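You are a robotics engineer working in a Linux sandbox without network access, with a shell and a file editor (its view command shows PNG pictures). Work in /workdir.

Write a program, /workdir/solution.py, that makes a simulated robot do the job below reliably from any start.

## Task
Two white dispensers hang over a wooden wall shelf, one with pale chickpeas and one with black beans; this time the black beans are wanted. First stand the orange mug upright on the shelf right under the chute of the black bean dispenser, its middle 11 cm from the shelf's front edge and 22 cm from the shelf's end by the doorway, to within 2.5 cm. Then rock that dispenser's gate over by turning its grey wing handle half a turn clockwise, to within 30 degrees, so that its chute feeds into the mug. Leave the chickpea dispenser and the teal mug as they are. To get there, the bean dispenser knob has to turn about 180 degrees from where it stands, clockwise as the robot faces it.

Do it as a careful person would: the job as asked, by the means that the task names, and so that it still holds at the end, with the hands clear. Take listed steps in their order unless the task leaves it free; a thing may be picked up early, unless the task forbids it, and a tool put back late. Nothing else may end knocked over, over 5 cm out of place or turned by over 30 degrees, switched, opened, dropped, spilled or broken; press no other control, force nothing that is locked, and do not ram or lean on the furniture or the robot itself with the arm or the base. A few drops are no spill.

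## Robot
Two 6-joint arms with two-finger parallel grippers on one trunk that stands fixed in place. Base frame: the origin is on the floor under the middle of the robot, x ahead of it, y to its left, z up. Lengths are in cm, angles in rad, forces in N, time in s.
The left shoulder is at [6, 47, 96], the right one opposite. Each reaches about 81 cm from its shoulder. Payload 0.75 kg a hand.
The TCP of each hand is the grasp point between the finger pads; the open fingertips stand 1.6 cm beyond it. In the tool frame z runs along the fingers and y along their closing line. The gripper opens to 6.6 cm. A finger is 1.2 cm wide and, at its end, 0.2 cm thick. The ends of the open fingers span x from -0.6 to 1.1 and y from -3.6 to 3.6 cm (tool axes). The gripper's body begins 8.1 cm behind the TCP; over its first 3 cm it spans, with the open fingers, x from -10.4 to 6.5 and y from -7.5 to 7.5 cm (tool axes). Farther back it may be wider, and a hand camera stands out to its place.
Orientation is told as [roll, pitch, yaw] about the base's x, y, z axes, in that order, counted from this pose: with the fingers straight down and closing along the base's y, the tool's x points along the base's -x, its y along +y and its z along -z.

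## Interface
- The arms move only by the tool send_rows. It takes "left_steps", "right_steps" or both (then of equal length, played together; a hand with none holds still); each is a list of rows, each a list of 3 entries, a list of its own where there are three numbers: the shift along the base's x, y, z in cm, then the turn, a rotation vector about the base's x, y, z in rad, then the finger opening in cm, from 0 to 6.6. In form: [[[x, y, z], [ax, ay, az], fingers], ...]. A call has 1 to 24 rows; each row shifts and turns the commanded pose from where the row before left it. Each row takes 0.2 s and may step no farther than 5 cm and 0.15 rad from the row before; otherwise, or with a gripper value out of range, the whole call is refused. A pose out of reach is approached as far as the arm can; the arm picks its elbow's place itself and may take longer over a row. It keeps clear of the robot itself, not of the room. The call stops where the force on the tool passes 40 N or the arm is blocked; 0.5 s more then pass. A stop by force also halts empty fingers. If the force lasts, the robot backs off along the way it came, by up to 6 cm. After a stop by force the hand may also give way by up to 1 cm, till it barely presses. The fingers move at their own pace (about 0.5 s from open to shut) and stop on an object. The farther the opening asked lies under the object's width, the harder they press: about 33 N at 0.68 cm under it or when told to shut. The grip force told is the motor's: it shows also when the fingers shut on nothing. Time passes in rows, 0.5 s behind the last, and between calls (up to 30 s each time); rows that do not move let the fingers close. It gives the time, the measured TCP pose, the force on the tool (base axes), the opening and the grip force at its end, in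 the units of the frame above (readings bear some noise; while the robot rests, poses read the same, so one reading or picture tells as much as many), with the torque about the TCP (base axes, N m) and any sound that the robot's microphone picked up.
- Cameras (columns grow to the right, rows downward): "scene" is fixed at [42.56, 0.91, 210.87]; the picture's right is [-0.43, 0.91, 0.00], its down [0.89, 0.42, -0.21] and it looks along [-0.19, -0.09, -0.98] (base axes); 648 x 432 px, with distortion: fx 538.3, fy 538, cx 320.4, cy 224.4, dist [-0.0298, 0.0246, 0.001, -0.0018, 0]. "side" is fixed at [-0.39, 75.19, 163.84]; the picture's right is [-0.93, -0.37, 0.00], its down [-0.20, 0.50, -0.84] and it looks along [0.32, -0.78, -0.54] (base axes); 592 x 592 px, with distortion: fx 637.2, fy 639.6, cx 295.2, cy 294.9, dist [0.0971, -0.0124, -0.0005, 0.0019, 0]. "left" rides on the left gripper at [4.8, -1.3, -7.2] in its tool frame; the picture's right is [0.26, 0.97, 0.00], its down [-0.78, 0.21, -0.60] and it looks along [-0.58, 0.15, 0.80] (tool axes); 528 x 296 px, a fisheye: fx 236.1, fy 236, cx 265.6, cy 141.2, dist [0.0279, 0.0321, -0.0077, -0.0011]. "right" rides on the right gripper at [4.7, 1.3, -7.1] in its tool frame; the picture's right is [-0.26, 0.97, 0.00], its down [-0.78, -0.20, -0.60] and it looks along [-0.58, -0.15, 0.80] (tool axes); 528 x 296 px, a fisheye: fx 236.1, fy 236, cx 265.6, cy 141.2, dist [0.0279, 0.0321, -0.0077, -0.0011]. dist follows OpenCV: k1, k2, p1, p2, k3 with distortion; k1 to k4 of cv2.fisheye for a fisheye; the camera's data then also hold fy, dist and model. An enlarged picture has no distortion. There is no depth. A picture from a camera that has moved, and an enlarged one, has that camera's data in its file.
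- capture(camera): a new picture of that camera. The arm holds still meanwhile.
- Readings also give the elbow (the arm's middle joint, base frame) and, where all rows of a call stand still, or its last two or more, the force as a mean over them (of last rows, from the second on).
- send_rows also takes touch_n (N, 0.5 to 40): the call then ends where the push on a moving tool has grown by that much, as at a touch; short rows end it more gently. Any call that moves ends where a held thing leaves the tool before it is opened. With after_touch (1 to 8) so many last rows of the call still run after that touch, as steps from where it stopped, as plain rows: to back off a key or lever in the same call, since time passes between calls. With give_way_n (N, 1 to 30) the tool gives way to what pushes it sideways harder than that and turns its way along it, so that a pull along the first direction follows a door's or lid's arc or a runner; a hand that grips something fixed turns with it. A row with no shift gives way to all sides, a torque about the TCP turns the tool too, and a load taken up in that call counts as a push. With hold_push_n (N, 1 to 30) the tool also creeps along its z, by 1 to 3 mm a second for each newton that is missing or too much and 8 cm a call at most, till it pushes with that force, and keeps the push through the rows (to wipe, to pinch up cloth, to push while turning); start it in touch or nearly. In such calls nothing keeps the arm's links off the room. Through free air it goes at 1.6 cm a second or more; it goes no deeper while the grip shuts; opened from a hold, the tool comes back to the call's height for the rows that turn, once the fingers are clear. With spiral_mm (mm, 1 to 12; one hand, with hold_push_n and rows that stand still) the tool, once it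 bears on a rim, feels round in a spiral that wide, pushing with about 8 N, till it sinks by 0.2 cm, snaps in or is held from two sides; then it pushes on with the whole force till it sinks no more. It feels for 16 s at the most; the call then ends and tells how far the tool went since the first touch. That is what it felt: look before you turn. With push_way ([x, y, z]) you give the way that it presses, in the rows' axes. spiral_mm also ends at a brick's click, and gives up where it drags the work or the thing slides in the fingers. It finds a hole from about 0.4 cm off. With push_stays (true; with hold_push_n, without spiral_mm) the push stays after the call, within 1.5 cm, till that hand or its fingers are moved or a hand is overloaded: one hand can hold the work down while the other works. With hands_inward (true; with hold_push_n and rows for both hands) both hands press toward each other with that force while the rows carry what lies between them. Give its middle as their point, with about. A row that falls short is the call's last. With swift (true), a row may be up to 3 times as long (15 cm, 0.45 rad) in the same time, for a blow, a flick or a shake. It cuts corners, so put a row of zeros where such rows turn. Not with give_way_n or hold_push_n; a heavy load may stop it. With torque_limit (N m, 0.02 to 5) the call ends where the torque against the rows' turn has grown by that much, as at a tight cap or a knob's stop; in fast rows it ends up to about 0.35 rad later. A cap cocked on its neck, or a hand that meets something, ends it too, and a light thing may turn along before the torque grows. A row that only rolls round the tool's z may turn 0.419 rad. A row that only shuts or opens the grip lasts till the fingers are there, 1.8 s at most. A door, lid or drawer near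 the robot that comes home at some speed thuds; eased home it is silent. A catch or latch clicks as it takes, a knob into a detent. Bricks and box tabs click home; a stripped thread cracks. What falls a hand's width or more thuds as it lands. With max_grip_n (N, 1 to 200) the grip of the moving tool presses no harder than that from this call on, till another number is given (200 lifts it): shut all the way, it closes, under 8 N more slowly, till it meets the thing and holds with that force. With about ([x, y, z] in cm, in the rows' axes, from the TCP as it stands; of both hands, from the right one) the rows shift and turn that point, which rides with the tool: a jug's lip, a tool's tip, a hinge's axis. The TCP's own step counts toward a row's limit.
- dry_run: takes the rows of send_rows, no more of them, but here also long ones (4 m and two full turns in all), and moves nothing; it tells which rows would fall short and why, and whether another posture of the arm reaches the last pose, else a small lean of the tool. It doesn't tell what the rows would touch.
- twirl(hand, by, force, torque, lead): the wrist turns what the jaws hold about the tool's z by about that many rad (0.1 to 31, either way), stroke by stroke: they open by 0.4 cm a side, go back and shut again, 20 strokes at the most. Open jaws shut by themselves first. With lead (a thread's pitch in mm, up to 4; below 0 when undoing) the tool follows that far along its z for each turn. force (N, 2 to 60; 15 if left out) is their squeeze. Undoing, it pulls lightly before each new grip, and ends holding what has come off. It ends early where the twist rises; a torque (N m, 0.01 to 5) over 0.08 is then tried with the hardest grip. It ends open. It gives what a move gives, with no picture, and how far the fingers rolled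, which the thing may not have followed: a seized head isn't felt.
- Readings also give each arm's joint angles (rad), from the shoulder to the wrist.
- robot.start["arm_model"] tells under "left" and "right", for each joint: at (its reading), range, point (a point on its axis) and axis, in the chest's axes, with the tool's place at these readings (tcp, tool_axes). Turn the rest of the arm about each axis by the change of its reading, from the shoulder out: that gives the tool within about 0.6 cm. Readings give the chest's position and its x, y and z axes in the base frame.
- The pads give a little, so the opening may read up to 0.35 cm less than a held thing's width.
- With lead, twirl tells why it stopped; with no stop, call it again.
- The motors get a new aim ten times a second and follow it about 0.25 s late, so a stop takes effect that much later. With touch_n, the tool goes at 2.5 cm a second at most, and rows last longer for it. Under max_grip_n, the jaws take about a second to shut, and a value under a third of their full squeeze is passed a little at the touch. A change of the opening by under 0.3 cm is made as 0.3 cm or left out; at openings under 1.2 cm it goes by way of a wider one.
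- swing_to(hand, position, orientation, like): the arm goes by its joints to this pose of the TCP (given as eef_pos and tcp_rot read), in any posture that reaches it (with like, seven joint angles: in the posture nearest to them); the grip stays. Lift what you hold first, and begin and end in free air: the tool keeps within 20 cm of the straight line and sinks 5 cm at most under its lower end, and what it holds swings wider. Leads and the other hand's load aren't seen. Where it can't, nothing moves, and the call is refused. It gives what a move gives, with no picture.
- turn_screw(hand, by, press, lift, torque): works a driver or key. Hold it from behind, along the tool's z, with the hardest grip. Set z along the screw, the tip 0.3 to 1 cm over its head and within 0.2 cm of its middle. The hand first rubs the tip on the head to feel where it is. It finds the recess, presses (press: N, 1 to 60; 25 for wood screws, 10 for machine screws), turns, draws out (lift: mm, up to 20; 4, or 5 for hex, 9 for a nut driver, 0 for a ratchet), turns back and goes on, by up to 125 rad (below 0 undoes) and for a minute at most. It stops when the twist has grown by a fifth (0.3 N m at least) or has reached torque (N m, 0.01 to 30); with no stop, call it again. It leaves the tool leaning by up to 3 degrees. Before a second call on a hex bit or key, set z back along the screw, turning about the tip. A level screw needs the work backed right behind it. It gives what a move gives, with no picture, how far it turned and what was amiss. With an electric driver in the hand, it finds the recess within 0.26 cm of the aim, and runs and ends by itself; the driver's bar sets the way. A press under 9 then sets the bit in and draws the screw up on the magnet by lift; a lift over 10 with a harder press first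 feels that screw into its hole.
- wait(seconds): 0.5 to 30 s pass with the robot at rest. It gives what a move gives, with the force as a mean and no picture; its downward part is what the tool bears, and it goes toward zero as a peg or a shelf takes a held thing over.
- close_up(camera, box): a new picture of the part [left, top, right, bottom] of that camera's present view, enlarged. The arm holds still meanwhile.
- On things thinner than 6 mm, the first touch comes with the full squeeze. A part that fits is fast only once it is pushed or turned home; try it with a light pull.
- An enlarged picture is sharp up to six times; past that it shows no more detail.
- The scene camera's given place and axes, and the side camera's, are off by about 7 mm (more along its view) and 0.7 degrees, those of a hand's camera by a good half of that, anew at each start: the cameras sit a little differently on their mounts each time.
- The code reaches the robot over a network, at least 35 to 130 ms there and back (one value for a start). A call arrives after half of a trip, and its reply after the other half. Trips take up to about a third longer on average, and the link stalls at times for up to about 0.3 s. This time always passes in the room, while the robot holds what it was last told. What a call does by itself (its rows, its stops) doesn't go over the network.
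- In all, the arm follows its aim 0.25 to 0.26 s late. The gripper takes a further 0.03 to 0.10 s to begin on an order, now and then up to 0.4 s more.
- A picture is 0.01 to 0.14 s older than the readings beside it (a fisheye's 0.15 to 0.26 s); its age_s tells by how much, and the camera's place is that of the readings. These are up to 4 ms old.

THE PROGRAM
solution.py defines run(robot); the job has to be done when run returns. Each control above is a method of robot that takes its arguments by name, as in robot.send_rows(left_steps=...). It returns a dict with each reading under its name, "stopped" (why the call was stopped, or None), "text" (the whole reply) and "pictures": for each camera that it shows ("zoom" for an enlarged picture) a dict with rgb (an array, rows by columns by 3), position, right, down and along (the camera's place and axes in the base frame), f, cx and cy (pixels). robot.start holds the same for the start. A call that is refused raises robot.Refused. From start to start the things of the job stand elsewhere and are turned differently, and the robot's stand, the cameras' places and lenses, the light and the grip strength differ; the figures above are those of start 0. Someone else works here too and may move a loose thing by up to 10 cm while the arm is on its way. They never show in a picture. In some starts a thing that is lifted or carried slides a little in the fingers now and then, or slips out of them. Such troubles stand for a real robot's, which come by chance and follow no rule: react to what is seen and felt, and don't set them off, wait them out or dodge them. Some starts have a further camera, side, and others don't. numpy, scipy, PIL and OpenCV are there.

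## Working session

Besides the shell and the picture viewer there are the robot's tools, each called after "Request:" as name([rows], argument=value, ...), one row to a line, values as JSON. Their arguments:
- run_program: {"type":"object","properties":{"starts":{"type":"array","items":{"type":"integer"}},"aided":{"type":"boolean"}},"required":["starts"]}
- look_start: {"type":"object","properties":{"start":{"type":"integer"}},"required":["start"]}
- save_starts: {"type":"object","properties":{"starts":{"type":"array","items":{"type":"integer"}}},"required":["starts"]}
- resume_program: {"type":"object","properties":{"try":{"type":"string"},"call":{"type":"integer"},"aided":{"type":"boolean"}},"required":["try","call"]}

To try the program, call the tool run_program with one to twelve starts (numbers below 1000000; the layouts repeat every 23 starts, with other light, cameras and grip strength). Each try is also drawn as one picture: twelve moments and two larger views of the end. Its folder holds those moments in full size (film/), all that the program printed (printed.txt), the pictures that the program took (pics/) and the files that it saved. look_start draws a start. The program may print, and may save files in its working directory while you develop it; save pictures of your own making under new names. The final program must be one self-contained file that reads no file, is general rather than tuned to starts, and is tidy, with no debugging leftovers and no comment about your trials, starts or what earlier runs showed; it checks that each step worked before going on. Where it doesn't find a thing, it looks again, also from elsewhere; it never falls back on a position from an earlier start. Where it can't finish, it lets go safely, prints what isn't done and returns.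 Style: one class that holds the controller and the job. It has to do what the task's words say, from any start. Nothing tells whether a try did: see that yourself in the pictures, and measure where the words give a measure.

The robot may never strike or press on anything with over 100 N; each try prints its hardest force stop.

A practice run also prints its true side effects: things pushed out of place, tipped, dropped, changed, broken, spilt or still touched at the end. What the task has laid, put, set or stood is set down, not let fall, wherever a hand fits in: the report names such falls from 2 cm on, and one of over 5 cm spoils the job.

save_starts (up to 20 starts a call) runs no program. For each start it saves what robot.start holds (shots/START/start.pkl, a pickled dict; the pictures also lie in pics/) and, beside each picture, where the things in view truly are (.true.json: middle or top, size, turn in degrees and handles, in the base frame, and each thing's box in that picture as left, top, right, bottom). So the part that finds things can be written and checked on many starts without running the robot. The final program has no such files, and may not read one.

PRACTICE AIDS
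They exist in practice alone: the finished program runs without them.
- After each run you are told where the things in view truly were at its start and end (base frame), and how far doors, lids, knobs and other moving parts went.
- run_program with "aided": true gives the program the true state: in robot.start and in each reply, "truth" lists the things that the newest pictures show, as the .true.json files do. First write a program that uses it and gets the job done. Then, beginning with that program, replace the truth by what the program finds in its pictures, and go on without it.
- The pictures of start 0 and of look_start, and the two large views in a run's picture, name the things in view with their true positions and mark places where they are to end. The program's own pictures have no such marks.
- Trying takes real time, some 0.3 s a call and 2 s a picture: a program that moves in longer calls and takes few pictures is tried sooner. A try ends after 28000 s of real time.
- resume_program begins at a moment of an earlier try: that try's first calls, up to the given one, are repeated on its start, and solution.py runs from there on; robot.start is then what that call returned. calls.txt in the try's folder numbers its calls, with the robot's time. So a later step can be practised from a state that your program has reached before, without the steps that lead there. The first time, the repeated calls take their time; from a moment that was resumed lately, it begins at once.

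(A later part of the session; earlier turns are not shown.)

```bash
                gaps += [to_drum(points, spot, 8.2, (0, 8.5))]
            elif mug == 'orange':
                gaps += [to_box(points, (-14, 9), (-22, 50), (0, 8.5))]
        return np.min(gaps, 0)

    def hand_room(self, poses, opening, mugs=('teal',)):
        centres, radii = hand_balls(opening)
        return (self.distance(apply(poses, centres), mugs) - radii).min(-1)

    def mug_room(self, spots, yaws):
        return np.minimum(self.distance(spots + 7.2 * Z) - 4.5, self.distance(spots + 6.7 * heading(yaws) + 5 * Z) - 1.5)

    def arm_room(self, joints):
        """How clear the working arm is of the room and of the robot's trunk in these postures."""
        shelf, poses, (centres, radii) = self.shelf_pose(self.state), self.tool(joints), hand_balls(self.opening)
        elbow, wrist, _ = forward(self.hand, joints)
        forearm = np.stack([elbow + share * (wrist - elbow) for share in np.linspace(0, 0.9, 6)], -2)
        balls = apply(shelf @ poses, centres)
        trunk = np.minimum(to_box(balls, (-25, 20), (-62, 62), (0, 84)), to_drum(balls, shoulder(self.hand), 9, (0, 104)))
        return np.min([self.hand_room(poses, self.opening, MUGS), (trunk - radii).min(-1),
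                       self.distance(apply(inv(shelf), forearm), MUGS).min(-1) - 4.5], 0)

    # ------------------------------------------------------------ Planning

    def options(self, spots, steps, azimuths):
        """For each hold, hand and branch: the (spot, azimuth) pairs that it reaches and the costs between them.

        Spot 0 is where the mug stands and spot 1 is the goal, where only the handle can be held.
        """
        for hold in HOLDS:
            places = np.repeat(spots[:, None], len(azimuths), 1)
            places[1] -= 0.4 * BULGE * heading(azimuths + hold.bearing * STEP)
            pose = holding(hold, places, azimuths)
            poses = np.array([pose, rigid(position=LIFT * Z) @ pose, drawn_back(pose, 5)])
            joints = np.array([self.postures(hand, poses) for hand in SIDE])
            able = usable(joints).all(2) & (np.ptp(joints, axis=2).max(-1) < 1)
            able[:, :, 1] &= hold.by_handle
            some, tight = able.any((0, 1)), np.full(places.shape[:2], np.inf)
            tight[some] = tightness(self.hand_room(poses[:, some], hold.opening).min(0))
            bearings = [hold.bearing] if hold.by_handle else range(hold.bearing + 3, hold.bearing + 22)
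            for (h, hand), branch in itertools.product(enumerate(SIDE), (0, 1)):
                s, a = np.nonzero(able[h, branch] & np.isfinite(tight))
                if len(s):
                    q = joints[h, branch, 0, s, a]
                    costs = (1 + hold.risk + 0.5 * self.failures[hold] + tight[s, a, None] + tight[s, a]
                             + 0.02 * np.abs(a[:, None] - a) + 0.005 * norm(spots[s, None] - spots[s], axis=-1))
                    costs[np.abs(q[:, None] - q).max(-1) > 2.2] = np.inf
                    ends = np.c_[places[s, a, :2], azimuths[a]]
                    for bearing in bearings:
                        yield (hand, branch, hold), s, (steps[a] + bearing) % 24, ends, costs

    def stages(self):
        """The grips open from where the mug stands, cheapest first, each costed all the way to the goal."""
        here, yaw = self.mug()
        now, steps = round(yaw / STEP), np.arange(-8, 9)
        spots = np.vstack([here, GOAL, grid([FRONT, -1.5], np.arange(-8, 21, 4), [0])])
        options = list(self.options(spots, steps, yaw + (steps - now) * STEP))
        free = self.mug_room(np.repeat(spots[:, None], 24, 1), yaw + (np.arange(24) - now) * STEP) > 1.5
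        free[0] = False
        remaining = np.full(free.shape, np.inf)      # cost to the goal, by spot and direction of the handle
        remaining[1] = 0
        for _ in range(3):
            later = np.where(free, remaining, np.inf)
            for _, s, direction, _, costs in options:
                np.minimum.at(remaining, (s, direction), (costs + later[s, direction]).min(1))
        later, stages = np.where(free, remaining, np.inf), []
        for grip, s, direction, ends, costs in options:
            for start in np.flatnonzero((s == 0) & (direction == now % 24)):
                total = costs[start] + later[s, direction] + 0.4 * (grip[0] != self.hand)
                stages += [Stage(total[end], *grip, ends[start], ends[end])
                           for end in np.argsort(total)[:6] if np.isfinite(total[end])]
        return sorted(stages, key=lambda stage: stage.cost)

    def carriage(self, stage):
        """The roomiest way to carry out a stage, as rows of (x, y, azimuth), and the cost of its tightest part."""
        start, end, ways = stage.start, stage.end, []
        for slide, swivel, pull in itertools.product(((0, 1), (0.33, 0.67)), ((0.33, 0.67), (0, 1), (0, 0), (1, 1)),
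                                                     (0, 0.5, 1)):
            via = start + np.c_[slide, slide, swivel] * (end - start)
            via[:, 0] += pull * np.minimum(FRONT - via[:, 0], 0)
            knots = np.vstack([start, via, end])
            ways.append([np.interp(np.linspace(0, 3, 19), range(4), column) for column in knots.T])
        ways = np.swapaxes(ways, 1, 2)
        spots, azimuths = ways * [1, 1, 0], ways[..., 2]
        poses = holding(stage.hold, spots + LIFT * Z, azimuths)
        joints = self.postures(stage.hand, poses)[stage.branch]
        mug_room = self.mug_room(spots, self.mug()[1] + azimuths - start[2])
        able = (usable(joints, 0.05).all(1) & (np.abs(np.diff(joints, axis=1)).max((1, 2)) < 0.7)
                & (mug_room.min(1) > min(1.5, mug_room[0, 0] - 0.1)))
        if not able.any():
            return None, np.inf
        room = np.minimum(self.hand_room(poses[able], 1.0), ROOM + 1)
        best = (room.min(1) + 0.1 * room.mean(1) - 0.01 * norm(np.diff(spots[able], axis=1), axis=-1).sum(1)).argmax()
        return ways[able][best], tightness(room[best].min())

    def plan(self):
        """The next stage on the cheapest way to the goal."""
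        best, lowest = None, np.inf
        for stage in self.stages()[:150]:
            if stage.cost < lowest:
                cost = stage.cost + 0.5 * self.carriage(stage)[1]
                if cost < lowest:
                    best, lowest = stage, cost
        if best is None:
            raise RuntimeError('no grip gets the mug from where it stands to the chute')
        return best

    def viewpoint(self, tried):
        """A posture in free air that sees the mug and the dispensers and differs from those tried."""
        count, uniform, points = 4000, self.rng.uniform, self.mug_points()
        y = points[:, 1].mean()
        targets = np.c_[np.full(count, -3), uniform(-4, 4, count) + uniform(0, 1, count) * y, uniform(12, 28, count)]
        poses = aim(targets, uniform(-0.9, 0.9, count), uniform(1.0, 1.65, count), np.pi)
        poses, dispenser = drawn_back(poses, uniform(12, 26, count)), grid([-4.5, 8], [-4, 4], [15, 24])
        worth = sum(weight * self.in_sight(self.hand, poses, some)
                    for weight, some in ((2, points), (1, dispenser), (0.5, dispenser + SPACING * Y)))
        joints = self.postures(self.hand, poses)
        worth = worth - 0.08 * np.abs(joints - self.joints()).sum(-1) - 0.02 * norm(poses[:, :3, 3] - [-4, y / 2, 12], axis=1)
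        for posture in tried:
            worth -= np.maximum(0, 1 - np.abs(joints - posture).sum(-1) / 1.6)
        able = usable(joints)
        joints = joints[able][np.argsort(-worth[able])[:300]]
        joints = joints[self.arm_room(joints) > 7]
        if not len(joints):
            raise RuntimeError('the arm has no free place to look from')
        return joints[0]

    def plan_turn(self):
        """Hand, branch and poses of the stroke that turns the wing handle farthest toward the half turn."""
        angles, leans = np.linspace(self.turned, np.pi, 37), np.radians([0, -6, 6, -12, 12])
        best, highest = None, -np.inf
        for hand, regrip, azimuth, pitch in itertools.product(SIDE, (0, np.pi), leans, leans):
            poses = about_wing(angles) @ aim(WING, azimuth, np.pi / 2 + pitch, regrip)
            before = drawn_back(poses[0], 6)
            joints = self.postures(hand, np.array([before, drawn_back(poses[0], 3), *poses]))
            able = usable(joints, 0.04)[:, 1:] & (np.abs(np.diff(joints, axis=1)).max(-1) < 0.6) & usable(joints[:, :1])
            for branch, count in enumerate(able.cumprod(1).sum(1) - 1):
                if count > 6:
                    worth = (3 * angles[count - 1] + 2 * self.in_sight(hand, before, self.mug_points())
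                             - 4 * np.hypot(azimuth, pitch) - 0.6 * (hand != self.hand))
                    if worth > highest:
                        best, highest = (hand, branch, poses[:count]), worth
        if best is None:
            raise RuntimeError('no arm reaches the wing handle')
        return best

    # ------------------------------------------------------------ Moving the working arm

    def joints(self):
        return joints_of(self.reading, self.hand)

    def order(self, control, **arguments):
        self.reading = {**self.reading, **control(**arguments)}
        return self.reading['stopped']

    def width(self):
        return self.reading[self.hand + '_grip_width']

    def grip(self, opening):
        if opening != self.opening:
            self.opening = opening
            self.order(self.robot.send_rows, **{self.hand + '_steps': [[[0, 0, 0], [0, 0, 0], opening]]})

    def move(self, poses, pace=1.5):
        """Go through the poses in rows of at most `pace`."""
        joints, rows = self.joints(), []
        for pose in poses:
            following = min(self.postures(self.hand, pose), key=lambda posture: np.abs(posture - joints).sum())
            shift, twist = difference(tool_pose(self.hand, joints), tool_pose(self.hand, following))
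            count = int(max(norm(shift) / pace, norm(twist) / 0.1)) + 1
            rows += [[(shift / count).tolist(), (twist / count).tolist(), self.opening]] * count
            joints = following
        for first in range(0, len(rows), 24):
            if self.order(self.robot.send_rows, **{self.hand + '_steps': rows[first:first + 24]}):
                raise RuntimeError(self.reading['stopped'])

    def miss(self, pose):
        shift, twist = difference(self.tool(), pose)
        return norm(shift) + 5 * norm(twist)

    def glide(self, pose, stride=2.5, within=np.inf):
        """Go straight to a pose in strides, each of which makes up for what the soft joints lagged."""
        start, count = self.tool(), int(self.miss(pose) / stride) + 1
        shift, twist = difference(start, pose)
        for share in np.arange(1, count + 1) / count:
            self.move([rigid(cv2.Rodrigues(share * twist)[0] @ start[:3, :3], start[:3, 3] + share * shift)])
        for _ in range(2):
            if self.miss(pose) > within:
                self.move([pose])

    def route(self, start, goal):
        """Postures that lead from one to another by straight joint moves through free air."""
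        shares, ramp = np.linspace(0, 1, 21)[:, None], np.linspace(-0.5, 7.5, 21)
        first, last = self.arm_room(np.array([start, goal]))
        needed, best, most = np.minimum(6, np.r_[first + ramp, last + ramp[::-1]]), None, -2.5
        for scatter in np.linspace(0, 0.9, 200):
            detour = self.rng.normal([0, -0.5, 0.3, 0, 0, 0], [0.7, 0.5, 0.5, 1, 1, 1])
            via = np.clip((start + goal) / 2 + scatter * detour, LOW + 0.1, HIGH - 0.1)
            spare = (self.arm_room(np.vstack([start + shares * (via - start), via + shares * (goal - via)])) - needed).min()
            if spare > most:
                best, most = [start, via, goal] if scatter else [start, goal], spare
            if most >= 0:
                break
        if best is None:
            raise RuntimeError('the arm has no free way')
        return best

    def swing(self, goal):
        """Go to a posture, in hops short enough to keep to the route."""
        route = self.route(self.joints(), goal)
        for start, end in zip(route, route[1:]):
            hops = int(np.abs((end - start) * [2, 2, 2, 1, 1, 0.5]).max() / 1.3) + 1
            for joints in np.linspace(start, end, hops + 1)[1:]:
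                pose = tool_pose(self.hand, joints)
                angles = Rotation.from_matrix(pose[:3, :3] @ DOWN).as_euler('xyz')
                try:
                    if self.order(self.robot.swing_to, hand=self.hand, position=pose[:3, 3].tolist(),
                                  orientation=angles.tolist(), like=np.insert(joints, 2, 0).tolist()):
                        raise RuntimeError(self.reading['stopped'])
                except self.robot.Refused:
                    self.move(self.tool(np.linspace(self.joints(), joints, 16)[1:]), pace=3)
        self.reset(self.hand + '_sway', 0)

    def use(self, hand):
        """Make this the working hand, or none; the other one goes back to where it began."""
        if self.hand not in (None, hand):
            self.grip(OPEN)
            self.swing(self.home[self.hand])
        self.hand = hand

    # ------------------------------------------------------------ The job

    def find_scene(self):
        """Find the shelf and the mugs with the fixed cameras, or else with the hands' cameras turned inward."""
        for cameras, turns in ((['scene'], 0), (self.fixed, 0), ([*self.fixed, *SIDE], 0), ([*self.fixed, *SIDE], 6)):
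            if turns:
                self.order(self.robot.send_rows, **{hand + '_steps': [[[0, 0, 0], [0, 0, 0.1 * side], OPEN]] * turns
                                                    for hand, side in SIDE.items()})
            if self.place_shelf([self.look(camera) for camera in cameras]):
                break
        else:
            raise RuntimeError('the shelf with the dispensers was not found')
        views = [view for view in self.close_ups() if self.study(view, 'shelf')]
        for mug in MUGS if views else ():
            self.observe(mug, views)

    def survey(self, hand):
        """Look from one free place after another until the arm is calibrated and the mug and its handle are seen."""
        self.use(hand)
        self.grip(OPEN)
        tried = []
        for _ in range(5):
            tried.append(self.viewpoint(tried))
            self.swing(tried[-1])
            view = self.look(hand)
            if not self.study(view, 'shelf'):
                self.reset(hand + '_arm', 0)
                self.sightings[hand] = 0
                continue
            self.sightings[hand] += 1
            self.observe('teal', [view])
            if self.observe('orange', [view]) or self.observe('orange', [*self.close_ups(), view]):
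                if self.sightings[hand] >= 2:
                    return
        raise RuntimeError('the orange mug and its handle were not seen')

    def mug_at_goal(self):
        """Whether the mug's axis and the middle of its whole outline are both well within the tolerance."""
        spot, yaw = self.mug()
        return 'orange' in self.oriented and max(norm(spot - GOAL), norm(spot + BULGE * heading(yaw) - GOAL)) < 1.9

    def approach(self, stage):
        """Swing to a place short of the grip from which the camera sees the mug."""
        grasp = holding(stage.hold, stage.start * [1, 1, 0], stage.start[2])
        up, back, tilt = grid([-3, 0, 2, 4, 6], [6, 8, 11], [-0.15, 0, 0.25]).T
        poses = grasp @ rigid(spin(Y, tilt), np.c_[up, 0 * up, -back])
        joints = self.postures(self.hand, poses)[stage.branch]
        self.grip(OPEN)
        worth = (3 * self.in_sight(self.hand, poses, self.mug_points()) + np.minimum(self.arm_room(joints), 4)
                 - 0.5 * np.abs(joints - self.postures(self.hand, grasp)[stage.branch]).sum(1) - 9 * ~usable(joints))
        self.swing(joints[worth.argmax()])

    def take(self, stage):
        """Close in on the mug, looking on the way, and grip it. Gives the stage as it truly starts."""
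        hold, (planned_spot, planned_yaw) = stage.hold, self.mug()
        for back, stride in ((4.5, 2.5), (2.2, 2.5), (0, 1.1)):
            if not self.observe('orange', [self.look(self.hand)]):
                raise RuntimeError('the mug is out of sight')
            spot, yaw = self.mug()
            if norm(spot - planned_spot) > 1.5 or abs(wrapped(yaw - planned_yaw)) > STEP:
                raise RuntimeError('the mug is not where it was')
            azimuth = stage.start[2] + wrapped(yaw - planned_yaw) * hold.by_handle
            self.grip(hold.opening)
            self.glide(drawn_back(holding(hold, spot, azimuth), back), stride, within=0.25)
        self.grip(0)
        if not (0.6 < self.width() < 1.9 if hold.by_handle else 0.1 < self.width() < 0.9):
            self.failures[hold] += 1
            raise RuntimeError('the fingers missed the mug')
        return stage._replace(start=np.r_[spot[:2], azimuth])

    def carry(self, stage):
        """Lift the held mug, carry it low over the shelf and set it down."""
        way, _ = self.carriage(stage)
        if way is None:
            self.failures[stage.hold] += 1
            raise RuntimeError('there is no way to carry the mug')
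        poses = holding(stage.hold, way * [1, 1, 0] + LIFT * Z, way[:, 2])
        self.glide(poses[0], 4, within=0.5)
        for pose in poses[2:-1:2]:
            self.glide(pose, 4)
        self.glide(poses[-1], 4, within=0.3)
        self.glide(rigid(position=-(LIFT + 0.2) * Z) @ poses[-1], 1, within=0.35)
        self.reset('orange', [*way[-1, :2], self.mug()[1] + way[-1, 2] - way[0, 2]], [0.8, 0.8, 0.2])

    def release(self, hold):
        """Lower the mug if it is still held in the air, open the fingers and draw back."""
        if self.opening == 0:
            pose = self.tool()
            above = pose[2, 3] - holding(hold, GOAL, 0.0)[2, 3]
            if above > 0.4 and self.width() > 0.1:
                with suppress(RuntimeError):
                    self.glide(rigid(position=-(above + 0.2) * Z) @ pose, 1, within=0.35)
            self.grip(hold.opening)
        self.glide(drawn_back(self.tool(), 6), 1.6)

    def move_mug(self):
        """Do the next stage toward the chute, or first calibrate the arm that it needs."""
        stage = self.plan()
        if self.sightings[stage.hand] < 2:
            self.survey(stage.hand)
            return
        self.use(stage.hand)
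        self.approach(stage)
        try:
            self.carry(self.take(stage))
        finally:
            self.release(stage.hold)
        self.grip(OPEN)
        if not self.observe('orange', [self.look(self.hand)]):
            self.forget_mug()

    def turn_wing(self):
        """Grip the wing handle, make sure that the mug stands under the chute, and turn."""
        hand, branch, poses = self.plan_turn()
        if self.sightings[hand] < 2:
            self.survey(hand)
            return
        self.use(hand)
        self.grip(OPEN)
        self.swing(self.postures(hand, drawn_back(poses[0], 6))[branch])
        try:
            for back in (3, 0):
                if not self.study(self.look(hand), 'shelf'):
                    raise RuntimeError('the dispenser is not where it was expected')
                self.glide(drawn_back(poses[0], back), 1.6, within=0.2)
            view = self.look(hand)
            seen = self.observe('orange', [view]) or self.observe('orange', [*self.close_ups(), view])
            if not (seen and self.mug_at_goal()):
                raise RuntimeError('the mug is not under the chute')
            self.grip(0)
            self.stroke(difference(poses[0], poses[-1])[1])
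        finally:
            self.grip(OPEN)
            self.glide(drawn_back(self.tool(), 6))
        self.survey(hand)

    def stroke(self, twist):
        """Turn the gripped wing by the size of the twist, counting only what is turned with it between the pads."""
        goal = self.turned + norm(twist)
        for _ in range(10):
            if not 0.6 < self.width() < 1.7:
                raise RuntimeError('the wing handle is not between the fingers')
            if goal - self.turned < 0.05:
                return
            start = self.tool()
            try:
                self.move(about_wing(min(goal - self.turned, 2 * STEP) * np.linspace(0, 1, 7)[1:]) @ start)
            finally:
                self.turned += difference(start, self.tool())[1][0] * (self.width() > 0.6)

    def work(self):
        self.find_scene()
        for _ in range(ROUNDS):
            try:
                if 'orange' not in self.oriented:
                    shelf = self.shelf_pose(self.state)[:3, 3]
                    self.survey(self.hand or min(SIDE, key=lambda hand: norm(shoulder(hand) - shelf)))
                elif not self.mug_at_goal():
                    self.move_mug()
                elif self.turned < TURN_ENOUGH:
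                    self.turn_wing()
                else:
                    return
            except RuntimeError as trouble:
                print(f'Looking again: {trouble}.')
                self.forget_mug()

    def run(self):
        try:
            self.work()
            self.use(None)
        except (RuntimeError, self.robot.Refused) as trouble:
            print(f'Stopped: {trouble}.')
        if not self.mug_at_goal():
            print('Not done: the orange mug is not known to stand under the bean chute.')
        if self.turned < TURN_ENOUGH:
            print(f'Not done: the wing handle has turned {np.degrees(self.turned):.0f} of 180 degrees.')


def run(robot):
    BeanJob(robot).run()
E
cat > dev.py <<'E'


# ---- dev hooks
import time
np.set_printoptions(precision=2,suppress=True,linewidth=200)
def overlay(view, dbg, text='', size=(528,296)):
    im = (255 * (view.picture['rgb'][:, :, ::-1] / 255.) ** .6).astype(np.uint8)
    im[view.hidden] = im[view.hidden] * .7 + np.array([60, 0, 40])
    sc=min(size[0]/im.shape[1],size[1]/im.shape[0]); im = cv2.resize(im, None, fx=sc, fy=sc, interpolation=cv2.INTER_AREA)
    if dbg:
        for p, s, g in zip(dbg[0].pixels, dbg[1][2], dbg[1][3]):
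            c = tuple(np.rint(((p + .5) * sc - .5) * 8).astype(int)); cv2.circle(im, c, 8, (0, 255, 0) if g else (0, 0, 255) if s else (255, 128, 0), -1, cv2.LINE_AA, 3)
    cv2.putText(im, text, (5, 18), 0, .55, (0, 255, 255), 2)
    return im
def sheet(ims, cols, out):
    if not ims: return
    h = max(i.shape[0] for i in ims); w = max(i.shape[1] for i in ims); c = np.zeros((h * -(-len(ims) // cols), w * cols, 3), np.uint8)
    for k, i in enumerate(ims): c[k // cols * h:k // cols * h + i.shape[0], k % cols * w:k % cols * w + i.shape[1]] = i
    cv2.imwrite(out, c)
def tell(st):
    h = st.hold
    return f"{st.cost:.1f} {st.hand[0].upper()}{st.branch} {'h' if h.by_handle else 'rim'}{h.bearing * 15 - 180 * h.by_handle}/{np.degrees(h.pitch):.0f}{'f' if h.roll else 'n'} {np.degrees(st.start[2]):.0f}>{np.degrees(st.end[2]):.0f}@{st.end[0]:.0f},{st.end[1]:.0f}"
class Dev(BeanJob):
    def __init__(s,robot):
        s.ims=[];s.lines=[];s.dbg=None;s.low=9;s.fmax=0
        BeanJob.__init__(s,robot)
    def log(s,*a,loud=False):
        t=' '.join(str(k) for k in a);s.lines.append(f"{s.reading['time']:.0f}s "+t)
        if loud: print(t)
    def m(s,mug='orange'): return str(s.state[SLOT[mug]]*[1,1,57.3])+('' if mug in s.oriented else '?' if mug in s.placed else '??')
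    def measure_edges(s,view,edges,reach):
        r=BeanJob.measure_edges(view,edges,reach);s.dbg=edges,r;return r
    def study(s,view,*things):
        s.dbg=None;ok=BeanJob.study(s,view,*things)
        q=f"{s.dbg[1][3][s.dbg[0].first].sum()}/{s.dbg[1][2][s.dbg[0].first].sum()}" if s.dbg else '-'
        if things!=('fingers',) or not ok:
            s.log(f'  #{len(s.ims)} study',view.name,*things,q,'ok' if ok else 'FAIL',s.m(things[0]) if things[0] in MUGS else s.state[SLOT['shelf']])
            s.ims.append(overlay(view,s.dbg,f'{len(s.ims)} {things[0]} {q} {"" if ok else "FAIL"}'))
        return ok
    def observe(s,mug,views):
        r=BeanJob.observe(s,mug,views);s.log(' observe',mug,r,s.m(mug));return r
    def order(s,control,**a):
        try: r=BeanJob.order(s,control,**a)
        except Exception as e: s.log('REFUSED',e,loud=True);raise
        if r: s.log('STOP',r,loud=True)
        if s.hand and 'camera' not in a:
            room=float(s.hand_room(s.tool(),s.width()))
            if not s.at_wing: s.low=min(s.low,room)
            s.fmax=max(s.fmax,norm(s.reading[s.hand+'_contact_force']))
        return r
    at_wing=False
    def plan(s):
        t=time.process_time();st=BeanJob.plan(s);s.log('plan',s.m(),tell(st),f'{time.process_time()-t:.0f}s');return st
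    def survey(s,h): s.log('survey',h);BeanJob.survey(s,h)
    def take(s,stage):
        s.low=9;s.fmax=0;st=BeanJob.take(s,stage);s.log('took',s.m(),tell(stage),'w',s.width(),f'room {s.low:.1f} F {s.fmax:.0f}',loud=True);s.low=9;s.fmax=0;return st
    def release(s,hold):
        w=s.width();BeanJob.release(s,hold);s.log('  released w',w,f'room {s.low:.1f} F {s.fmax:.0f}',loud=True)
    def plan_turn(s):
        r=BeanJob.plan_turn(s);s.log('turn plan',r[0],r[1],len(r[2]),r[2][0][:3,2],s.postures(r[0],r[2][[0,-1]])[r[1]]);return r
    def move(s,poses,pace=1.5):
        BeanJob.move(s,poses,pace)
        if s.at_wing: s.log('   wing w',s.width(),'F',s.reading[s.hand+'_contact_force'],'T',s.reading[s.hand+'_torque'],'tcp',s.tool()[:3,3],'q',s.joints())
    def stroke(s,twist):
        s.at_wing=True;s.fmax=0;s.log('wing',s.hand,s.m(),'w',s.width(),s.tool()[:3,3],loud=True)
        try: BeanJob.stroke(s,twist)
        finally: s.at_wing=False;s.log(f'  turned {np.degrees(s.turned):.0f} w',s.width(),f'F {s.fmax:.0f}',loud=True)
def run(robot):
    b=Dev(robot)
    try: b.run()
    finally:
        b.log('end',b.m(),'teal',b.m('teal'),f"{b.reading['time']:.0f}s cpu {time.process_time():.0f}",loud=True)
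        open('log.txt','w').write('\n'.join(b.lines)+'\n')
        for k in range(0,len(b.ims),16): sheet(b.ims[k:k+16],4,f'dbg{k//16}.jpg')
E
cat > mk.sh <<'E'
#!/bin/sh
cd /workdir; cat main.py dev.py > solution.py
E
sh mk.sh; cat > t8.py <<'E'
import os;os.environ['OMP_NUM_THREADS']=os.environ['OPENBLAS_NUM_THREADS']='1'
exec(open('/workdir/main.py').read()+open('/workdir/dev.py').read())
import lib,sys
from multiprocessing import Pool
def setup(s):
    b=Dev(SimpleNamespace(start=lib.load(s)));o,F=lib.frame(s);yaw=np.arctan2(F[1,0],F[0,0]);b.reset('shelf',[*o,yaw]);th=lib.truth(s)
    for m in MUGS:
        t=th.get(m+' beaker');a=np.radians(t['yaw'])-yaw if t else -1.22
        c=((np.array(t['centre'])-o)@F)[:2] if t else np.array([0.6,{11:22,15:33,12:36,16:24}[s]])
        b.reset(m,[*(c-1.9*heading(a)[:2]),a]);b.placed.add(m);b.oriented.add(m)
    return b
def sim(b,turn=True):
    line=f'{b.m()} ';t0=time.time()
    for i in range(5):
        try: st=b.plan()
        except RuntimeError: line+=' NONE';break
        way,c=b.carriage(st);room=b.hand_room(holding(st.hold,way*[1,1,0],way[:,2]),st.hold.opening)
        line+=' | '+tell(st)+f' r{room[0]:.1f}/{room[-1]:.1f}';o=b.state[SLOT['orange']];o[:]=[*st.end[:2],o[2]+st.end[2]-st.start[2]];b.hand=st.hand
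        if b.mug_at_goal():break
    if turn:
        h,k,P=b.plan_turn();line+=f' || {h[0]}{k} n{len(P)} {P[0][:3,2]} up{P[0][2,0]:.0f}'
    return line+f'  {time.time()-t0:.0f}s'
def one(s): return f'{s} '+sim(setup(s))
if __name__=='__main__':
    with Pool(2) as p: print('\n'.join(p.map(one,range(23))))
E
python t8.py
```

```text
0 [-7.4  10.9  90.01]  | 1.6 L0 h-45/70f -45>-15@1,-1 r3.9/3.9 || r0 n37 [ 1.  0. -0.] up1  3s
1 [-5.3  14.6  90.01]  | 1.7 L0 h-60/70f -30>0@1,-1 r3.4/3.9 || r0 n37 [ 1.  0. -0.] up1  2s
2 [-2.5  19.   90.01]  | 2.1 L0 h-90/70f 0>15@0,-1 r4.0/2.7 || l1 n37 [ 1.  0. -0.] up1  3s
3 [-1.6   7.   90.01]  | 1.7 L0 h-60/62n -30>-30@0,-1 r2.9/2.9 || r0 n37 [ 1.  0. -0.] up1  2s
4 [-5.4  17.3  90.01]  | 1.7 L0 h-60/70f -30>0@1,-1 r3.9/3.9 || l1 n37 [ 1.  0. -0.] up1  2s
5 [-1.   17.1  90.01]  | 2.0 L0 h-90/70f 0>15@0,-1 r3.1/2.7 || l1 n37 [ 1.  0. -0.] up1  3s
6 [-1.   18.4  90.01]  | 2.1 L0 h-90/70f 0>15@0,-1 r3.1/2.7 || l1 n37 [ 1.  0. -0.] up1  3s
7 [ 1.   15.1  90.01]  | 4.5 L0 h-90/55f 0>15@-6,8 r2.5/3.7 | 1.1 L0 h-30/55f -45>-30@1,-1 r3.6/3.6 || r0 n37 [ 1.  0. -0.] up1  6s
8 [-7.   16.3  90.01]  | 1.8 L0 h-60/70f -30>-15@0,-1 r3.9/2.5 || r0 n37 [ 1.  0. -0.] up1  3s
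9 [-6.7  15.4  90.01]  | 1.7 L0 h-60/70f -30>0@1,-1 r3.9/3.9 || l1 n37 [ 1.  0. -0.] up1  3s
10 [ 3.9   6.4  90.01]  | 2.7 L0 h-90/62n 0>-30@-0,-1 r2.4/2.2 || l1 n37 [ 1.  0. -0.] up1  3s
11 [-7.64  2.7  90.01]  | 1.8 L0 h-75/70f -15>0@0,-1 r3.9/3.6 || l1 n37 [ 0.99  0.1  -0.1 ] up1  2s
12 [ 3.25  7.93 90.01]  | 2.4 R0 h-90/62n 0>-30@-0,-1 r3.0/2.2 || r0 n37 [ 1.  0. -0.] up1  2s
13 [-4.9  16.4  90.01]  | 1.7 L0 h-60/70f -30>0@1,-1 r3.9/3.9 || r0 n37 [ 1.  0. -0.] up1  2s
14 [ 1.1  18.2  90.01]  | 2.7 L0 rim-90/30f -15>30@-6,20 r3.4/3.7 | 1.1 L0 h-15/55f -30>-30@1,-1 r3.5/3.5 || l1 n37 [ 1.  0. -0.] up1  5s
15 [-2.34  6.02 90.01]  | 3.2 L0 h-90/70f 0>0@-6,4 r4.0/4.0 | 1.4 L0 h-75/70f -15>0@0,-1 r3.9/3.6 || l1 n37 [ 0.99  0.1  -0.1 ] up1  3s
16 [-7.8  -4.9  90.01]  | 1.6 L0 h-15/62n -75>-45@1,-1 r2.8/2.8 || r0 n37 [ 1.  0. -0.] up1  2s
17 [-4.4  11.7  90.01]  | 1.7 L0 h-60/70f -30>0@1,-1 r3.6/3.9 || r0 n37 [ 1.  0. -0.] up1  2s
18 [ 3.5  17.5  90.01]  | 2.8 L0 rim-90/45f -15>0@-6,16 r3.4/4.8 | 1.2 L0 h-30/70f -45>-15@1,-1 r3.9/3.9 || r0 n37 [ 1.  0. -0.] up1  5s
19 [-1.5  13.2  90.01]  | 1.9 L0 h-75/70f -15>0@0,-1 r2.6/3.6 || r0 n37 [ 1.  0. -0.] up1  2s
20 [-2.6  16.1  90.01]  | 1.8 L0 h-75/70f -15>0@0,-1 r3.7/3.6 || r0 n37 [ 1.  0. -0.] up1  2s
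21 [-2.3  15.6  90.01]  | 1.8 L0 h-75/70f -15>0@0,-1 r3.4/3.6 || r0 n37 [ 1.  0. -0.] up1  2s
22 [-5.3  14.3  90.01]  | 1.7 L0 h-60/70f -30>0@1,-1 r3.9/3.9 || l1 n37 [ 1.  0. -0.] up1  2s
```

Request:
run_program(starts=[1,14])

```text
start 1: the program ran to its end; ended at 117 s after 102 calls; force stops 0; side effects: none; picture: runs/014_start1/film.png
truly, at the start (base frame, cm): orange beaker middle [48.7, 6.5, 100.3], turned 90.0 degrees; dispenser shelf top [52.4, 4.0, 96.0], turned 90.0 degrees; bean dispenser knob middle [48.2, -10.0, 116.5], turned to 0.0 degrees (shut 0.0, open 360.0); chickpea dispenser knob middle [48.2, 20.0, 116.5], turned to 0.0 degrees (shut 0.0, open 360.0); teal beaker middle [54.6, 22.8, 100.3], turned -70.0 degrees; open bag of peanuts middle [36.0, 80.6, 85.7], turned 0.0 degrees; open bag of peanuts middle [23.0, 80.6, 85.7], turned 0.0 degrees
truly, at the end (base frame, cm): orange beaker middle [53.1, -8.9, 100.3], turned 118.0 degrees; dispenser shelf top [52.4, 4.0, 96.0], turned 90.0 degrees; bean dispenser knob middle [48.2, -10.0, 116.5], turned to 179.6 degrees (shut 0.0, open 360.0); chickpea dispenser knob middle [48.2, 20.0, 116.5], turned to 0.0 degrees (shut 0.0, open 360.0); teal beaker middle [54.6, 22.8, 100.3], turned -70.0 degrees; open bag of peanuts middle [36.0, 80.6, 85.7], turned 0.0 degrees; open bag of peanuts middle [23.0, 80.6, 85.7], turned 0.0 degrees
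truly, parts that move: bean dispenser knob turns from 0 (shut) to 360 (open) degrees: 0 at the start, 0 to 179.6 on the way, 179.6 at the end; chickpea dispenser knob turns from 0 (shut) to 360 (open) degrees: 0 at the start, 0 to 0 on the way, 0 at the end; top left odds drawer slides from 0 (shut) to 188 (open) mm: 0 at the start, 0 to 0 on the way, 0 at the end; top right odds drawer slides from 0 (shut) to 188 (open) mm: 0 at the start, 0 to 0 on the way, 0 at the end
took [-5.25 14.34 90.7 ] 1.3 L0 h-60/70f -32>-2@1,-1 w 0.84 room 3.8 F 15
  released w 0.81 room 3.6 F 34
wing right [ -0.06  -0.64 117.54] w 1.0 [-7.32 -0.04 20.69]
  turned 179 w 1.0 F 22
end [ -0.03  -0.6  117.1 ] teal [  0.07  34.51 290.79] 117s cpu 18

start 14: the program ran to its end; ended at 225 s after 193 calls; force stops 1, the hardest at 40 N; side effects: none; picture: runs/014_start14/film.png
truly, at the start (base frame, cm): orange beaker middle [50.1, 15.1, 100.3], turned 90.0 degrees; dispenser shelf top [47.4, 9.0, 96.0], turned 90.0 degrees; bean dispenser knob middle [43.2, -5.0, 116.5], turned to 0.0 degrees (shut 0.0, open 360.0); chickpea dispenser knob middle [43.2, 25.0, 116.5], turned to 0.0 degrees (shut 0.0, open 360.0); teal beaker middle [49.6, 32.6, 100.3], turned -70.0 degrees
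truly, at the end (base frame, cm): orange beaker middle [48.7, -4.1, 100.3], turned 122.0 degrees; dispenser shelf top [47.4, 9.0, 96.0], turned 90.0 degrees; bean dispenser knob middle [43.2, -5.0, 116.5], turned to 178.5 degrees (shut 0.0, open 360.0); chickpea dispenser knob middle [43.2, 25.0, 116.5], turned to 0.0 degrees (shut 0.0, open 360.0); teal beaker middle [49.6, 32.6, 100.3], turned -70.0 degrees
truly, parts that move: bean dispenser knob turns from 0 (shut) to 360 (open) degrees: 0 at the start, -0.1 to 178.5 on the way, 178.5 at the end; chickpea dispenser knob turns from 0 (shut) to 360 (open) degrees: 0 at the start, 0 to 0 on the way, 0 at the end; top left odds drawer slides from 0 (shut) to 188 (open) mm: 0 at the start, 0 to 0 on the way, 0 at the end; top right odds drawer slides from 0 (shut) to 188 (open) mm: 0 at the start, 0 to 0 on the way, 0 at the end
  released w 6.61 room 4.1 F 9
Looking again: the mug is out of sight.
REFUSED it found no way there; nothing moved
took [-5.49 24.33 88.02] 1.7 L0 h-75/70f -17>-2@0,-1 w 0.87 room 2.8 F 13
  released w 0.87 room 2.1 F 22
Looking again: the mug is not under the chute.
took [  0.36   0.66 122.81] 1.1 L0 h-30/55f -29>-29@1,-1 w 0.91 room 3.5 F 18
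  released w 0.84 room 1.9 F 19
wing left [  0.63  -0.72 121.9 ] w 0.99 [-7.38 -0.04 20.26]
STOP stopped in row 6 (left hand): the force on the tool passed its limit at 40 N (the readings are from after the stop); the commanded pose is now the measured one
  turned 119 w 1.03 F 19
Looking again: stopped in row 6 (left hand): the force on the tool passed its limit at 40 N (the readings are from after the stop); the commanded pose is now the measured one.
REFUSED it found no way there; nothing moved
wing left [  0.57  -0.84 121.76] w 0.99 [-7.44 -0.14 20.49]
  turned 179 w 0.99 F 29
end [  0.68  -0.72 122.14] teal [  0.16  39.31 290.31] 225s cpu 32
```

```bash
cd /workdir && cat runs/014_start1/log.txt | cut -c1-220; echo; cat runs/014_start14/log.txt | cut -c1-220
```

```text
0s   #0 study scene shelf 380/396 ok [53.59 -9.88 96.14 -0.01]
0s   #1 study scene shelf 533/553 ok [53.6  -9.88 96.13 -0.01]
0s   #2 study side shelf 453/537 ok [53.57 -9.76 96.12 -0.  ]
0s   #3 study scene orange 76/87 ok [-5.3  14.62 -2.18]??
0s   #4 study side orange 74/80 ok [-5.27 14.62 -5.41]??
0s   #5 study scene orange 144/160 ok [-5.29 14.62 89.4 ]
0s   #6 study side orange 114/118 ok [-5.27 14.62 89.56]
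0s  observe orange True [-5.27 14.62 89.56]
0s   #7 study scene teal 60/63 ok [ 0.11 34.52 -0.79]??
0s   #8 study side teal 55/66 ok [ 0.1  34.54  0.86]??
0s   #9 study scene teal 91/92 ok [  0.08  34.55 289.84]
0s   #10 study side teal 111/113 ok [  0.08  34.57 289.88]
0s  observe teal True [  0.08  34.57 289.88]
0s plan [-5.27 14.62 89.55] 1.7 L0 h-60/70f -30>-0@1,-1 2s
0s survey left
10s   #11 study left shelf 197/198 ok [53.69 -9.83 96.07 -0.  ]
10s   #12 study left teal shelf 69/72 ok [  0.16  34.58 290.43]
10s  observe teal True [  0.16  34.58 290.43]
10s   #13 study left orange shelf 196/203 ok [-5.38 14.69 88.67]
10s  observe orange True [-5.38 14.69 88.67]
14s   #14 study left shelf 225/232 ok [53.64 -9.75 96.06 -0.  ]
14s   #15 study left teal shelf 26/26 ok [  0.2   34.51 290.64]
14s  observe teal True [  0.2   34.51 290.64]
14s   #16 study left orange shelf 162/163 ok [-5.45 14.66 88.24]
14s  observe orange True [-5.45 14.66 88.24]
14s plan [-5.45 14.66 88.24] 1.3 L0 h-60/70f -32>-2@1,-1 2s
23s   #17 study left orange shelf 193/200 ok [-5.37 14.51 90.77]
23s  observe orange True [-5.37 14.51 90.77]
29s   #18 study left orange shelf 209/215 ok [-5.25 14.37 90.69]
29s  observe orange True [-5.25 14.37 90.69]
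32s   #19 study left orange shelf 216/220 ok [-5.25 14.34 90.7 ]
32s  observe orange True [-5.25 14.34 90.7 ]
36s took [-5.25 14.34 90.7 ] 1.3 L0 h-60/70f -32>-2@1,-1 w 0.84 room 3.8 F 15
60s   released w 0.81 room 3.6 F 34
62s   #20 study left orange shelf 213/215 ok [  0.19  -0.89 117.98]
62s  observe orange True [  0.19  -0.89 117.98]
62s turn plan right 0 37 [ 1.  0. -0.] [[ 1.08  0.25  1.55 -1.69  1.1  -1.31]
 [ 1.08  0.25  1.55 -1.69  1.1   1.83]]
62s survey right
74s   #21 study right shelf 273/283 ok [53.54 -9.69 96.08 -0.  ]
74s   #22 study right teal shelf 4/4 FAIL [  0.19  34.52 290.63]
74s  observe teal False [  0.19  34.52 290.63]
74s   #23 study right orange shelf 179/186 ok [ -0.    -0.59 117.37]
74s  observe orange True [ -0.    -0.59 117.37]
78s   #24 study right shelf 240/250 ok [53.56 -9.74 96.05 -0.  ]
78s   #25 study right teal shelf 21/21 ok [  0.08  34.52 290.78]
78s  observe teal True [  0.08  34.52 290.78]
78s   #26 study right orange shelf 176/183 ok [ -0.01  -0.62 117.72]
78s  observe orange True [ -0.01  -0.62 117.72]
78s turn plan right 0 37 [ 1.  0. -0.] [[ 1.08  0.24  1.58 -1.69  1.07 -1.25]
 [ 1.08  0.24  1.56 -1.67  1.07  1.87]]
83s   #27 study right shelf 289/295 ok [53.53 -9.78 96.04 -0.  ]
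87s   #28 study right shelf 293/302 ok [53.53 -9.79 96.04 -0.  ]
90s   #29 study right orange shelf 200/202 ok [ -0.06  -0.64 117.54]
90s  observe orange True [ -0.06  -0.64 117.54]
92s wing right [ -0.06  -0.64 117.54] w 1.0 [-7.32 -0.04 20.69]
94s    wing w 1.0 F [-9.1, -16.5, -0.4] T [-0.21, 0.09, 0.52] tcp [-7.32 -0.14 20.62] q [ 1.07  0.24  1.58 -1.69  1.07 -0.74]
96s    wing w 1.0 F [-5.2, -8.2, 2.7] T [-0.18, 0.4, 0.18] tcp [-7.38 -0.28 20.66] q [ 1.07  0.24  1.57 -1.69  1.07 -0.22]
97s    wing w 1.0 F [-9.9, -16.3, 1.0] T [-0.28, -0.19, 0.38] tcp [-7.36 -0.34 20.56] q [ 1.07  0.25  1.56 -1.68  1.08  0.29]
99s    wing w 1.0 F [-11.2, -19.2, 0.4] T [-0.23, -0.03, 0.69] tcp [-7.31 -0.4  20.38] q [ 1.07  0.25  1.55 -1.66  1.09  0.81]
101s    wing w 1.0 F [-5.9, -4.8, 2.7] T [-0.26, 0.15, -0.13] tcp [-7.34 -0.35 20.25] q [ 1.07  0.25  1.55 -1.65  1.08  1.32]
103s    wing w 1.0 F [-8.5, -9.3, 0.4] T [-0.23, -0.3, -0.03] tcp [-7.34 -0.23 20.15] q [ 1.07  0.25  1.55 -1.65  1.08  1.84]
103s   turned 179 w 1.0 F 22
107s survey right
112s   #30 study right shelf 278/288 ok [53.53 -9.8  96.03 -0.  ]
112s   #31 study right teal shelf 0/0 FAIL [  0.07  34.51 290.79]
112s  observe teal False [  0.07  34.51 290.79]
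112s   #32 study right orange shelf 182/187 ok [ -0.03  -0.6  117.1 ]
112s  observe orange True [ -0.03  -0.6  117.1 ]
117s end [ -0.03  -0.6  117.1 ] teal [  0.07  34.51 290.79] 117s cpu 18

0s   #0 study scene shelf 322/380 ok [49.5  -4.54 96.11  0.  ]
0s   #1 study scene shelf 349/408 ok [49.56 -4.57 96.1   0.  ]
0s   #2 study side shelf 435/483 ok [49.44 -4.7  96.11  0.  ]
0s   #3 study scene orange 61/67 ok [ 1.48 18.19 -0.48]??
0s   #4 study side orange 99/117 ok [ 1.22 18.17  1.43]??
0s   #5 study scene orange 113/114 ok [ 1.41 18.22 91.23]
0s   #6 study side orange 187/206 ok [ 1.21 18.17 90.13]
0s  observe orange True [ 1.21 18.17 90.13]
0s   #7 study scene teal 27/27 ok [ 0.07 39.33  0.1 ]??
0s   #8 study side teal 37/45 ok [ 0.11 39.3   1.44]??
0s   #9 study scene teal 28/28 ok [  0.09  39.33 289.12]
0s   #10 study side teal 127/130 ok [  0.12  39.28 290.06]
0s  observe teal True [  0.12  39.28 290.06]
0s plan [ 1.21 18.17 90.13] 2.7 L0 rim-90/30f -15>30@-6,20 2s
0s survey left
10s   #11 study left shelf 182/191 ok [49.27 -4.76 96.14  0.01]
10s   #12 study left teal shelf 31/31 ok [  0.14  39.26 290.03]
10s  observe teal True [  0.14  39.26 290.03]
10s   #13 study left orange shelf 193/197 ok [ 1.03 18.24 89.73]
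10s  observe orange True [ 1.03 18.24 89.73]
14s   #14 study left shelf 161/168 ok [49.28 -4.76 96.13  0.01]
14s   #15 study left teal shelf 83/84 ok [  0.19  39.39 289.19]
14s  observe teal True [  0.19  39.39 289.19]
14s   #16 study left orange shelf 176/179 ok [ 1.   18.29 88.87]
14s  observe orange True [ 1.   18.29 88.87]
14s plan [ 1.   18.29 88.87] 2.3 L0 rim-90/30f -16>29@-6,20 2s
21s   #17 study left orange shelf 14/135 FAIL [ 1.   18.29 88.87]
21s   #18 study left orange 80/86 ok [-4.82 24.58  1.65]?
21s  observe orange False [-4.82 24.58  1.65]?
26s   released w 6.61 room 4.1 F 9
26s survey left
28s   #19 study left shelf 229/239 ok [49.05 -4.56 96.09  0.01]
28s   #20 study left teal shelf 64/68 ok [  0.07  39.4  290.5 ]
28s  observe teal True [  0.07  39.4  290.5 ]
28s   #21 study left orange 38/38 ok [-5.58 24.86 -0.59]??
28s  observe orange False [-5.58 24.86 -0.59]?
28s   #22 study left orange shelf 38/38 ok [-5.59 24.86 -1.12]?
28s   #23 study scene orange 106/111 ok [-5.19 24.73 88.94]
28s   #24 study side orange 216/231 ok [-5.3  24.78 87.99]
28s   #25 study left orange 30/40 ok [-5.33 24.79 87.83]
28s  observe orange True [-5.33 24.79 87.83]
28s plan [-5.33 24.79 87.83] 1.7 L0 h-75/70f -17>-2@0,-1 3s
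28s REFUSED it found no way there; nothing moved
43s   #26 study left orange shelf 234/243 ok [-5.46 24.74 87.92]
43s  observe orange True [-5.46 24.74 87.92]
48s   #27 study left orange shelf 242/252 ok [-5.41 24.51 88.23]
48s  observe orange True [-5.41 24.51 88.23]
52s   #28 study left orange shelf 256/258 ok [-5.49 24.33 88.02]
52s  observe orange True [-5.49 24.33 88.02]
56s took [-5.49 24.33 88.02] 1.7 L0 h-75/70f -17>-2@0,-1 w 0.87 room 2.8 F 13
76s   released w 0.87 room 2.1 F 22
79s   #29 study left orange shelf 192/200 ok [  0.38  -0.1  121.94]
79s  observe orange True [  0.38  -0.1  121.94]
79s turn plan left 1 37 [ 1.  0. -0.] [[ 1.27  0.67  0.87  1.6  -1.27  1.53]
 [ 1.28  0.77  0.71  1.63 -1.3  -1.69]]
88s   #30 study left shelf 214/225 ok [49.07 -4.51 96.08  0.01]
92s   #31 study left shelf 238/245 ok [49.07 -4.51 96.08  0.01]
95s   #32 study left orange shelf 190/201 ok [  0.21   0.39 121.46]
95s  observe orange True [  0.21   0.39 121.46]
99s survey left
102s   #33 study left shelf 235/266 ok [49.07 -4.5  96.07  0.01]
102s   #34 study left teal shelf 7/7 FAIL [  0.07  39.4  290.51]
102s  observe teal False [  0.07  39.4  290.51]
102s   #35 study left orange 77/81 ok [ 0.26  0.43 -0.38]??
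102s   #36 study left orange 154/166 ok [  0.28   0.42 121.03]
102s  observe orange True [  0.28   0.42 121.03]
102s plan [  0.28   0.42 121.03] 1.1 L0 h-30/55f -29>-29@1,-1 3s
116s   #37 study left orange shelf 180/180 ok [  0.34   0.65 122.46]
116s  observe orange True [  0.34   0.65 122.46]
121s   #38 study left orange shelf 144/144 ok [  0.39   0.6  122.73]
121s  observe orange True [  0.39   0.6  122.73]
124s   #39 study left orange shelf 166/166 ok [  0.36   0.66 122.81]
124s  observe orange True [  0.36   0.66 122.81]
128s took [  0.36   0.66 122.81] 1.1 L0 h-30/55f -29>-29@1,-1 w 0.91 room 3.5 F 18
145s   released w 0.84 room 1.9 F 19
148s   #40 study left orange shelf 132/134 ok [  0.79  -0.41 122.74]
148s  observe orange True [  0.79  -0.41 122.74]
148s turn plan left 1 37 [ 1.  0. -0.] [[ 1.28  0.71  0.81  1.61 -1.28  1.49]
 [ 1.28  0.73  0.79  1.61 -1.31 -1.64]]
156s   #41 study left shelf 228/238 ok [49.07 -4.52 96.04  0.01]
160s   #42 study left shelf 231/236 ok [49.07 -4.52 96.05  0.01]
163s   #43 study left orange shelf 196/198 ok [  0.63  -0.72 121.9 ]
163s  observe orange True [  0.63  -0.72 121.9 ]
165s wing left [  0.63  -0.72 121.9 ] w 0.99 [-7.38 -0.04 20.26]
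167s    wing w 0.99 F [1.2, -16.2, 8.9] T [-0.27, 0.21, -0.07] tcp [-7.28  0.13 20.17] q [ 1.27  0.72  0.8   1.6  -1.3   1.  ]
169s    wing w 0.99 F [-1.9, -3.3, 3.7] T [-0.16, -0.07, 0.42] tcp [-7.26  0.35 20.36] q [ 1.27  0.71  0.82  1.6  -1.29  0.48]
171s    wing w 0.99 F [-7.4, 11.9, -1.4] T [-0.19, -0.35, -0.15] tcp [-7.26  0.39 20.49] q [ 1.27  0.71  0.81  1.61 -1.29 -0.07]
173s STOP stopped in row 6 (left hand): the force on the tool passed its limit at 40 N (the readings are from after the stop); the commanded pose is now the measured one
173s   turned 119 w 1.03 F 19
178s survey left
182s   #44 study left shelf 214/234 ok [49.06 -4.53 96.05  0.01]
182s   #45 study left teal shelf 81/105 ok [  0.16  39.31 290.31]
182s  observe teal True [  0.16  39.31 290.31]
182s   #46 study left orange 44/52 ok [ 0.7  -0.66  1.02]??
182s   #47 study left orange 93/98 ok [  0.74  -0.7  121.72]
182s  observe orange True [  0.74  -0.7  121.72]
182s turn plan left 0 37 [1. 0. 0.] [[ 1.28  0.71  0.82 -1.53  1.27  2.56]
 [ 1.28  0.71  0.81 -1.53  1.27  1.49]]
182s REFUSED it found no way there; nothing moved
192s   #48 study left shelf 284/324 ok [49.06 -4.53 96.    0.01]
197s   #49 study left shelf 277/334 ok [49.05 -4.53 96.    0.01]
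202s   #50 study left orange shelf 147/179 ok [  0.57  -0.84 121.76]
202s  observe orange True [  0.57  -0.84 121.76]
204s wing left [  0.57  -0.84 121.76] w 0.99 [-7.44 -0.14 20.49]
206s    wing w 0.99 F [6.7, -25.9, 11.7] T [-0.17, 0.06, 0.65] tcp [-7.43 -0.07 20.39] q [ 1.28  0.73  0.8  -1.56  1.28  2.06]
208s    wing w 0.99 F [3.3, -16.7, 8.2] T [-0.19, -0.18, -0.05] tcp [-7.49 -0.01 20.29] q [ 1.28  0.72  0.83 -1.56  1.27  1.55]
208s   turned 179 w 0.99 F 29
213s survey left
218s   #51 study left shelf 216/226 ok [49.04 -4.53 95.99  0.01]
218s   #52 study left teal shelf 0/0 FAIL [  0.16  39.31 290.31]
218s  observe teal False [  0.16  39.31 290.31]
218s   #53 study left orange shelf 148/164 ok [  0.68  -0.72 122.14]
218s  observe orange True [  0.68  -0.72 122.14]
225s end [  0.68  -0.72 122.14] teal [  0.16  39.31 290.31] 225s cpu 32
```

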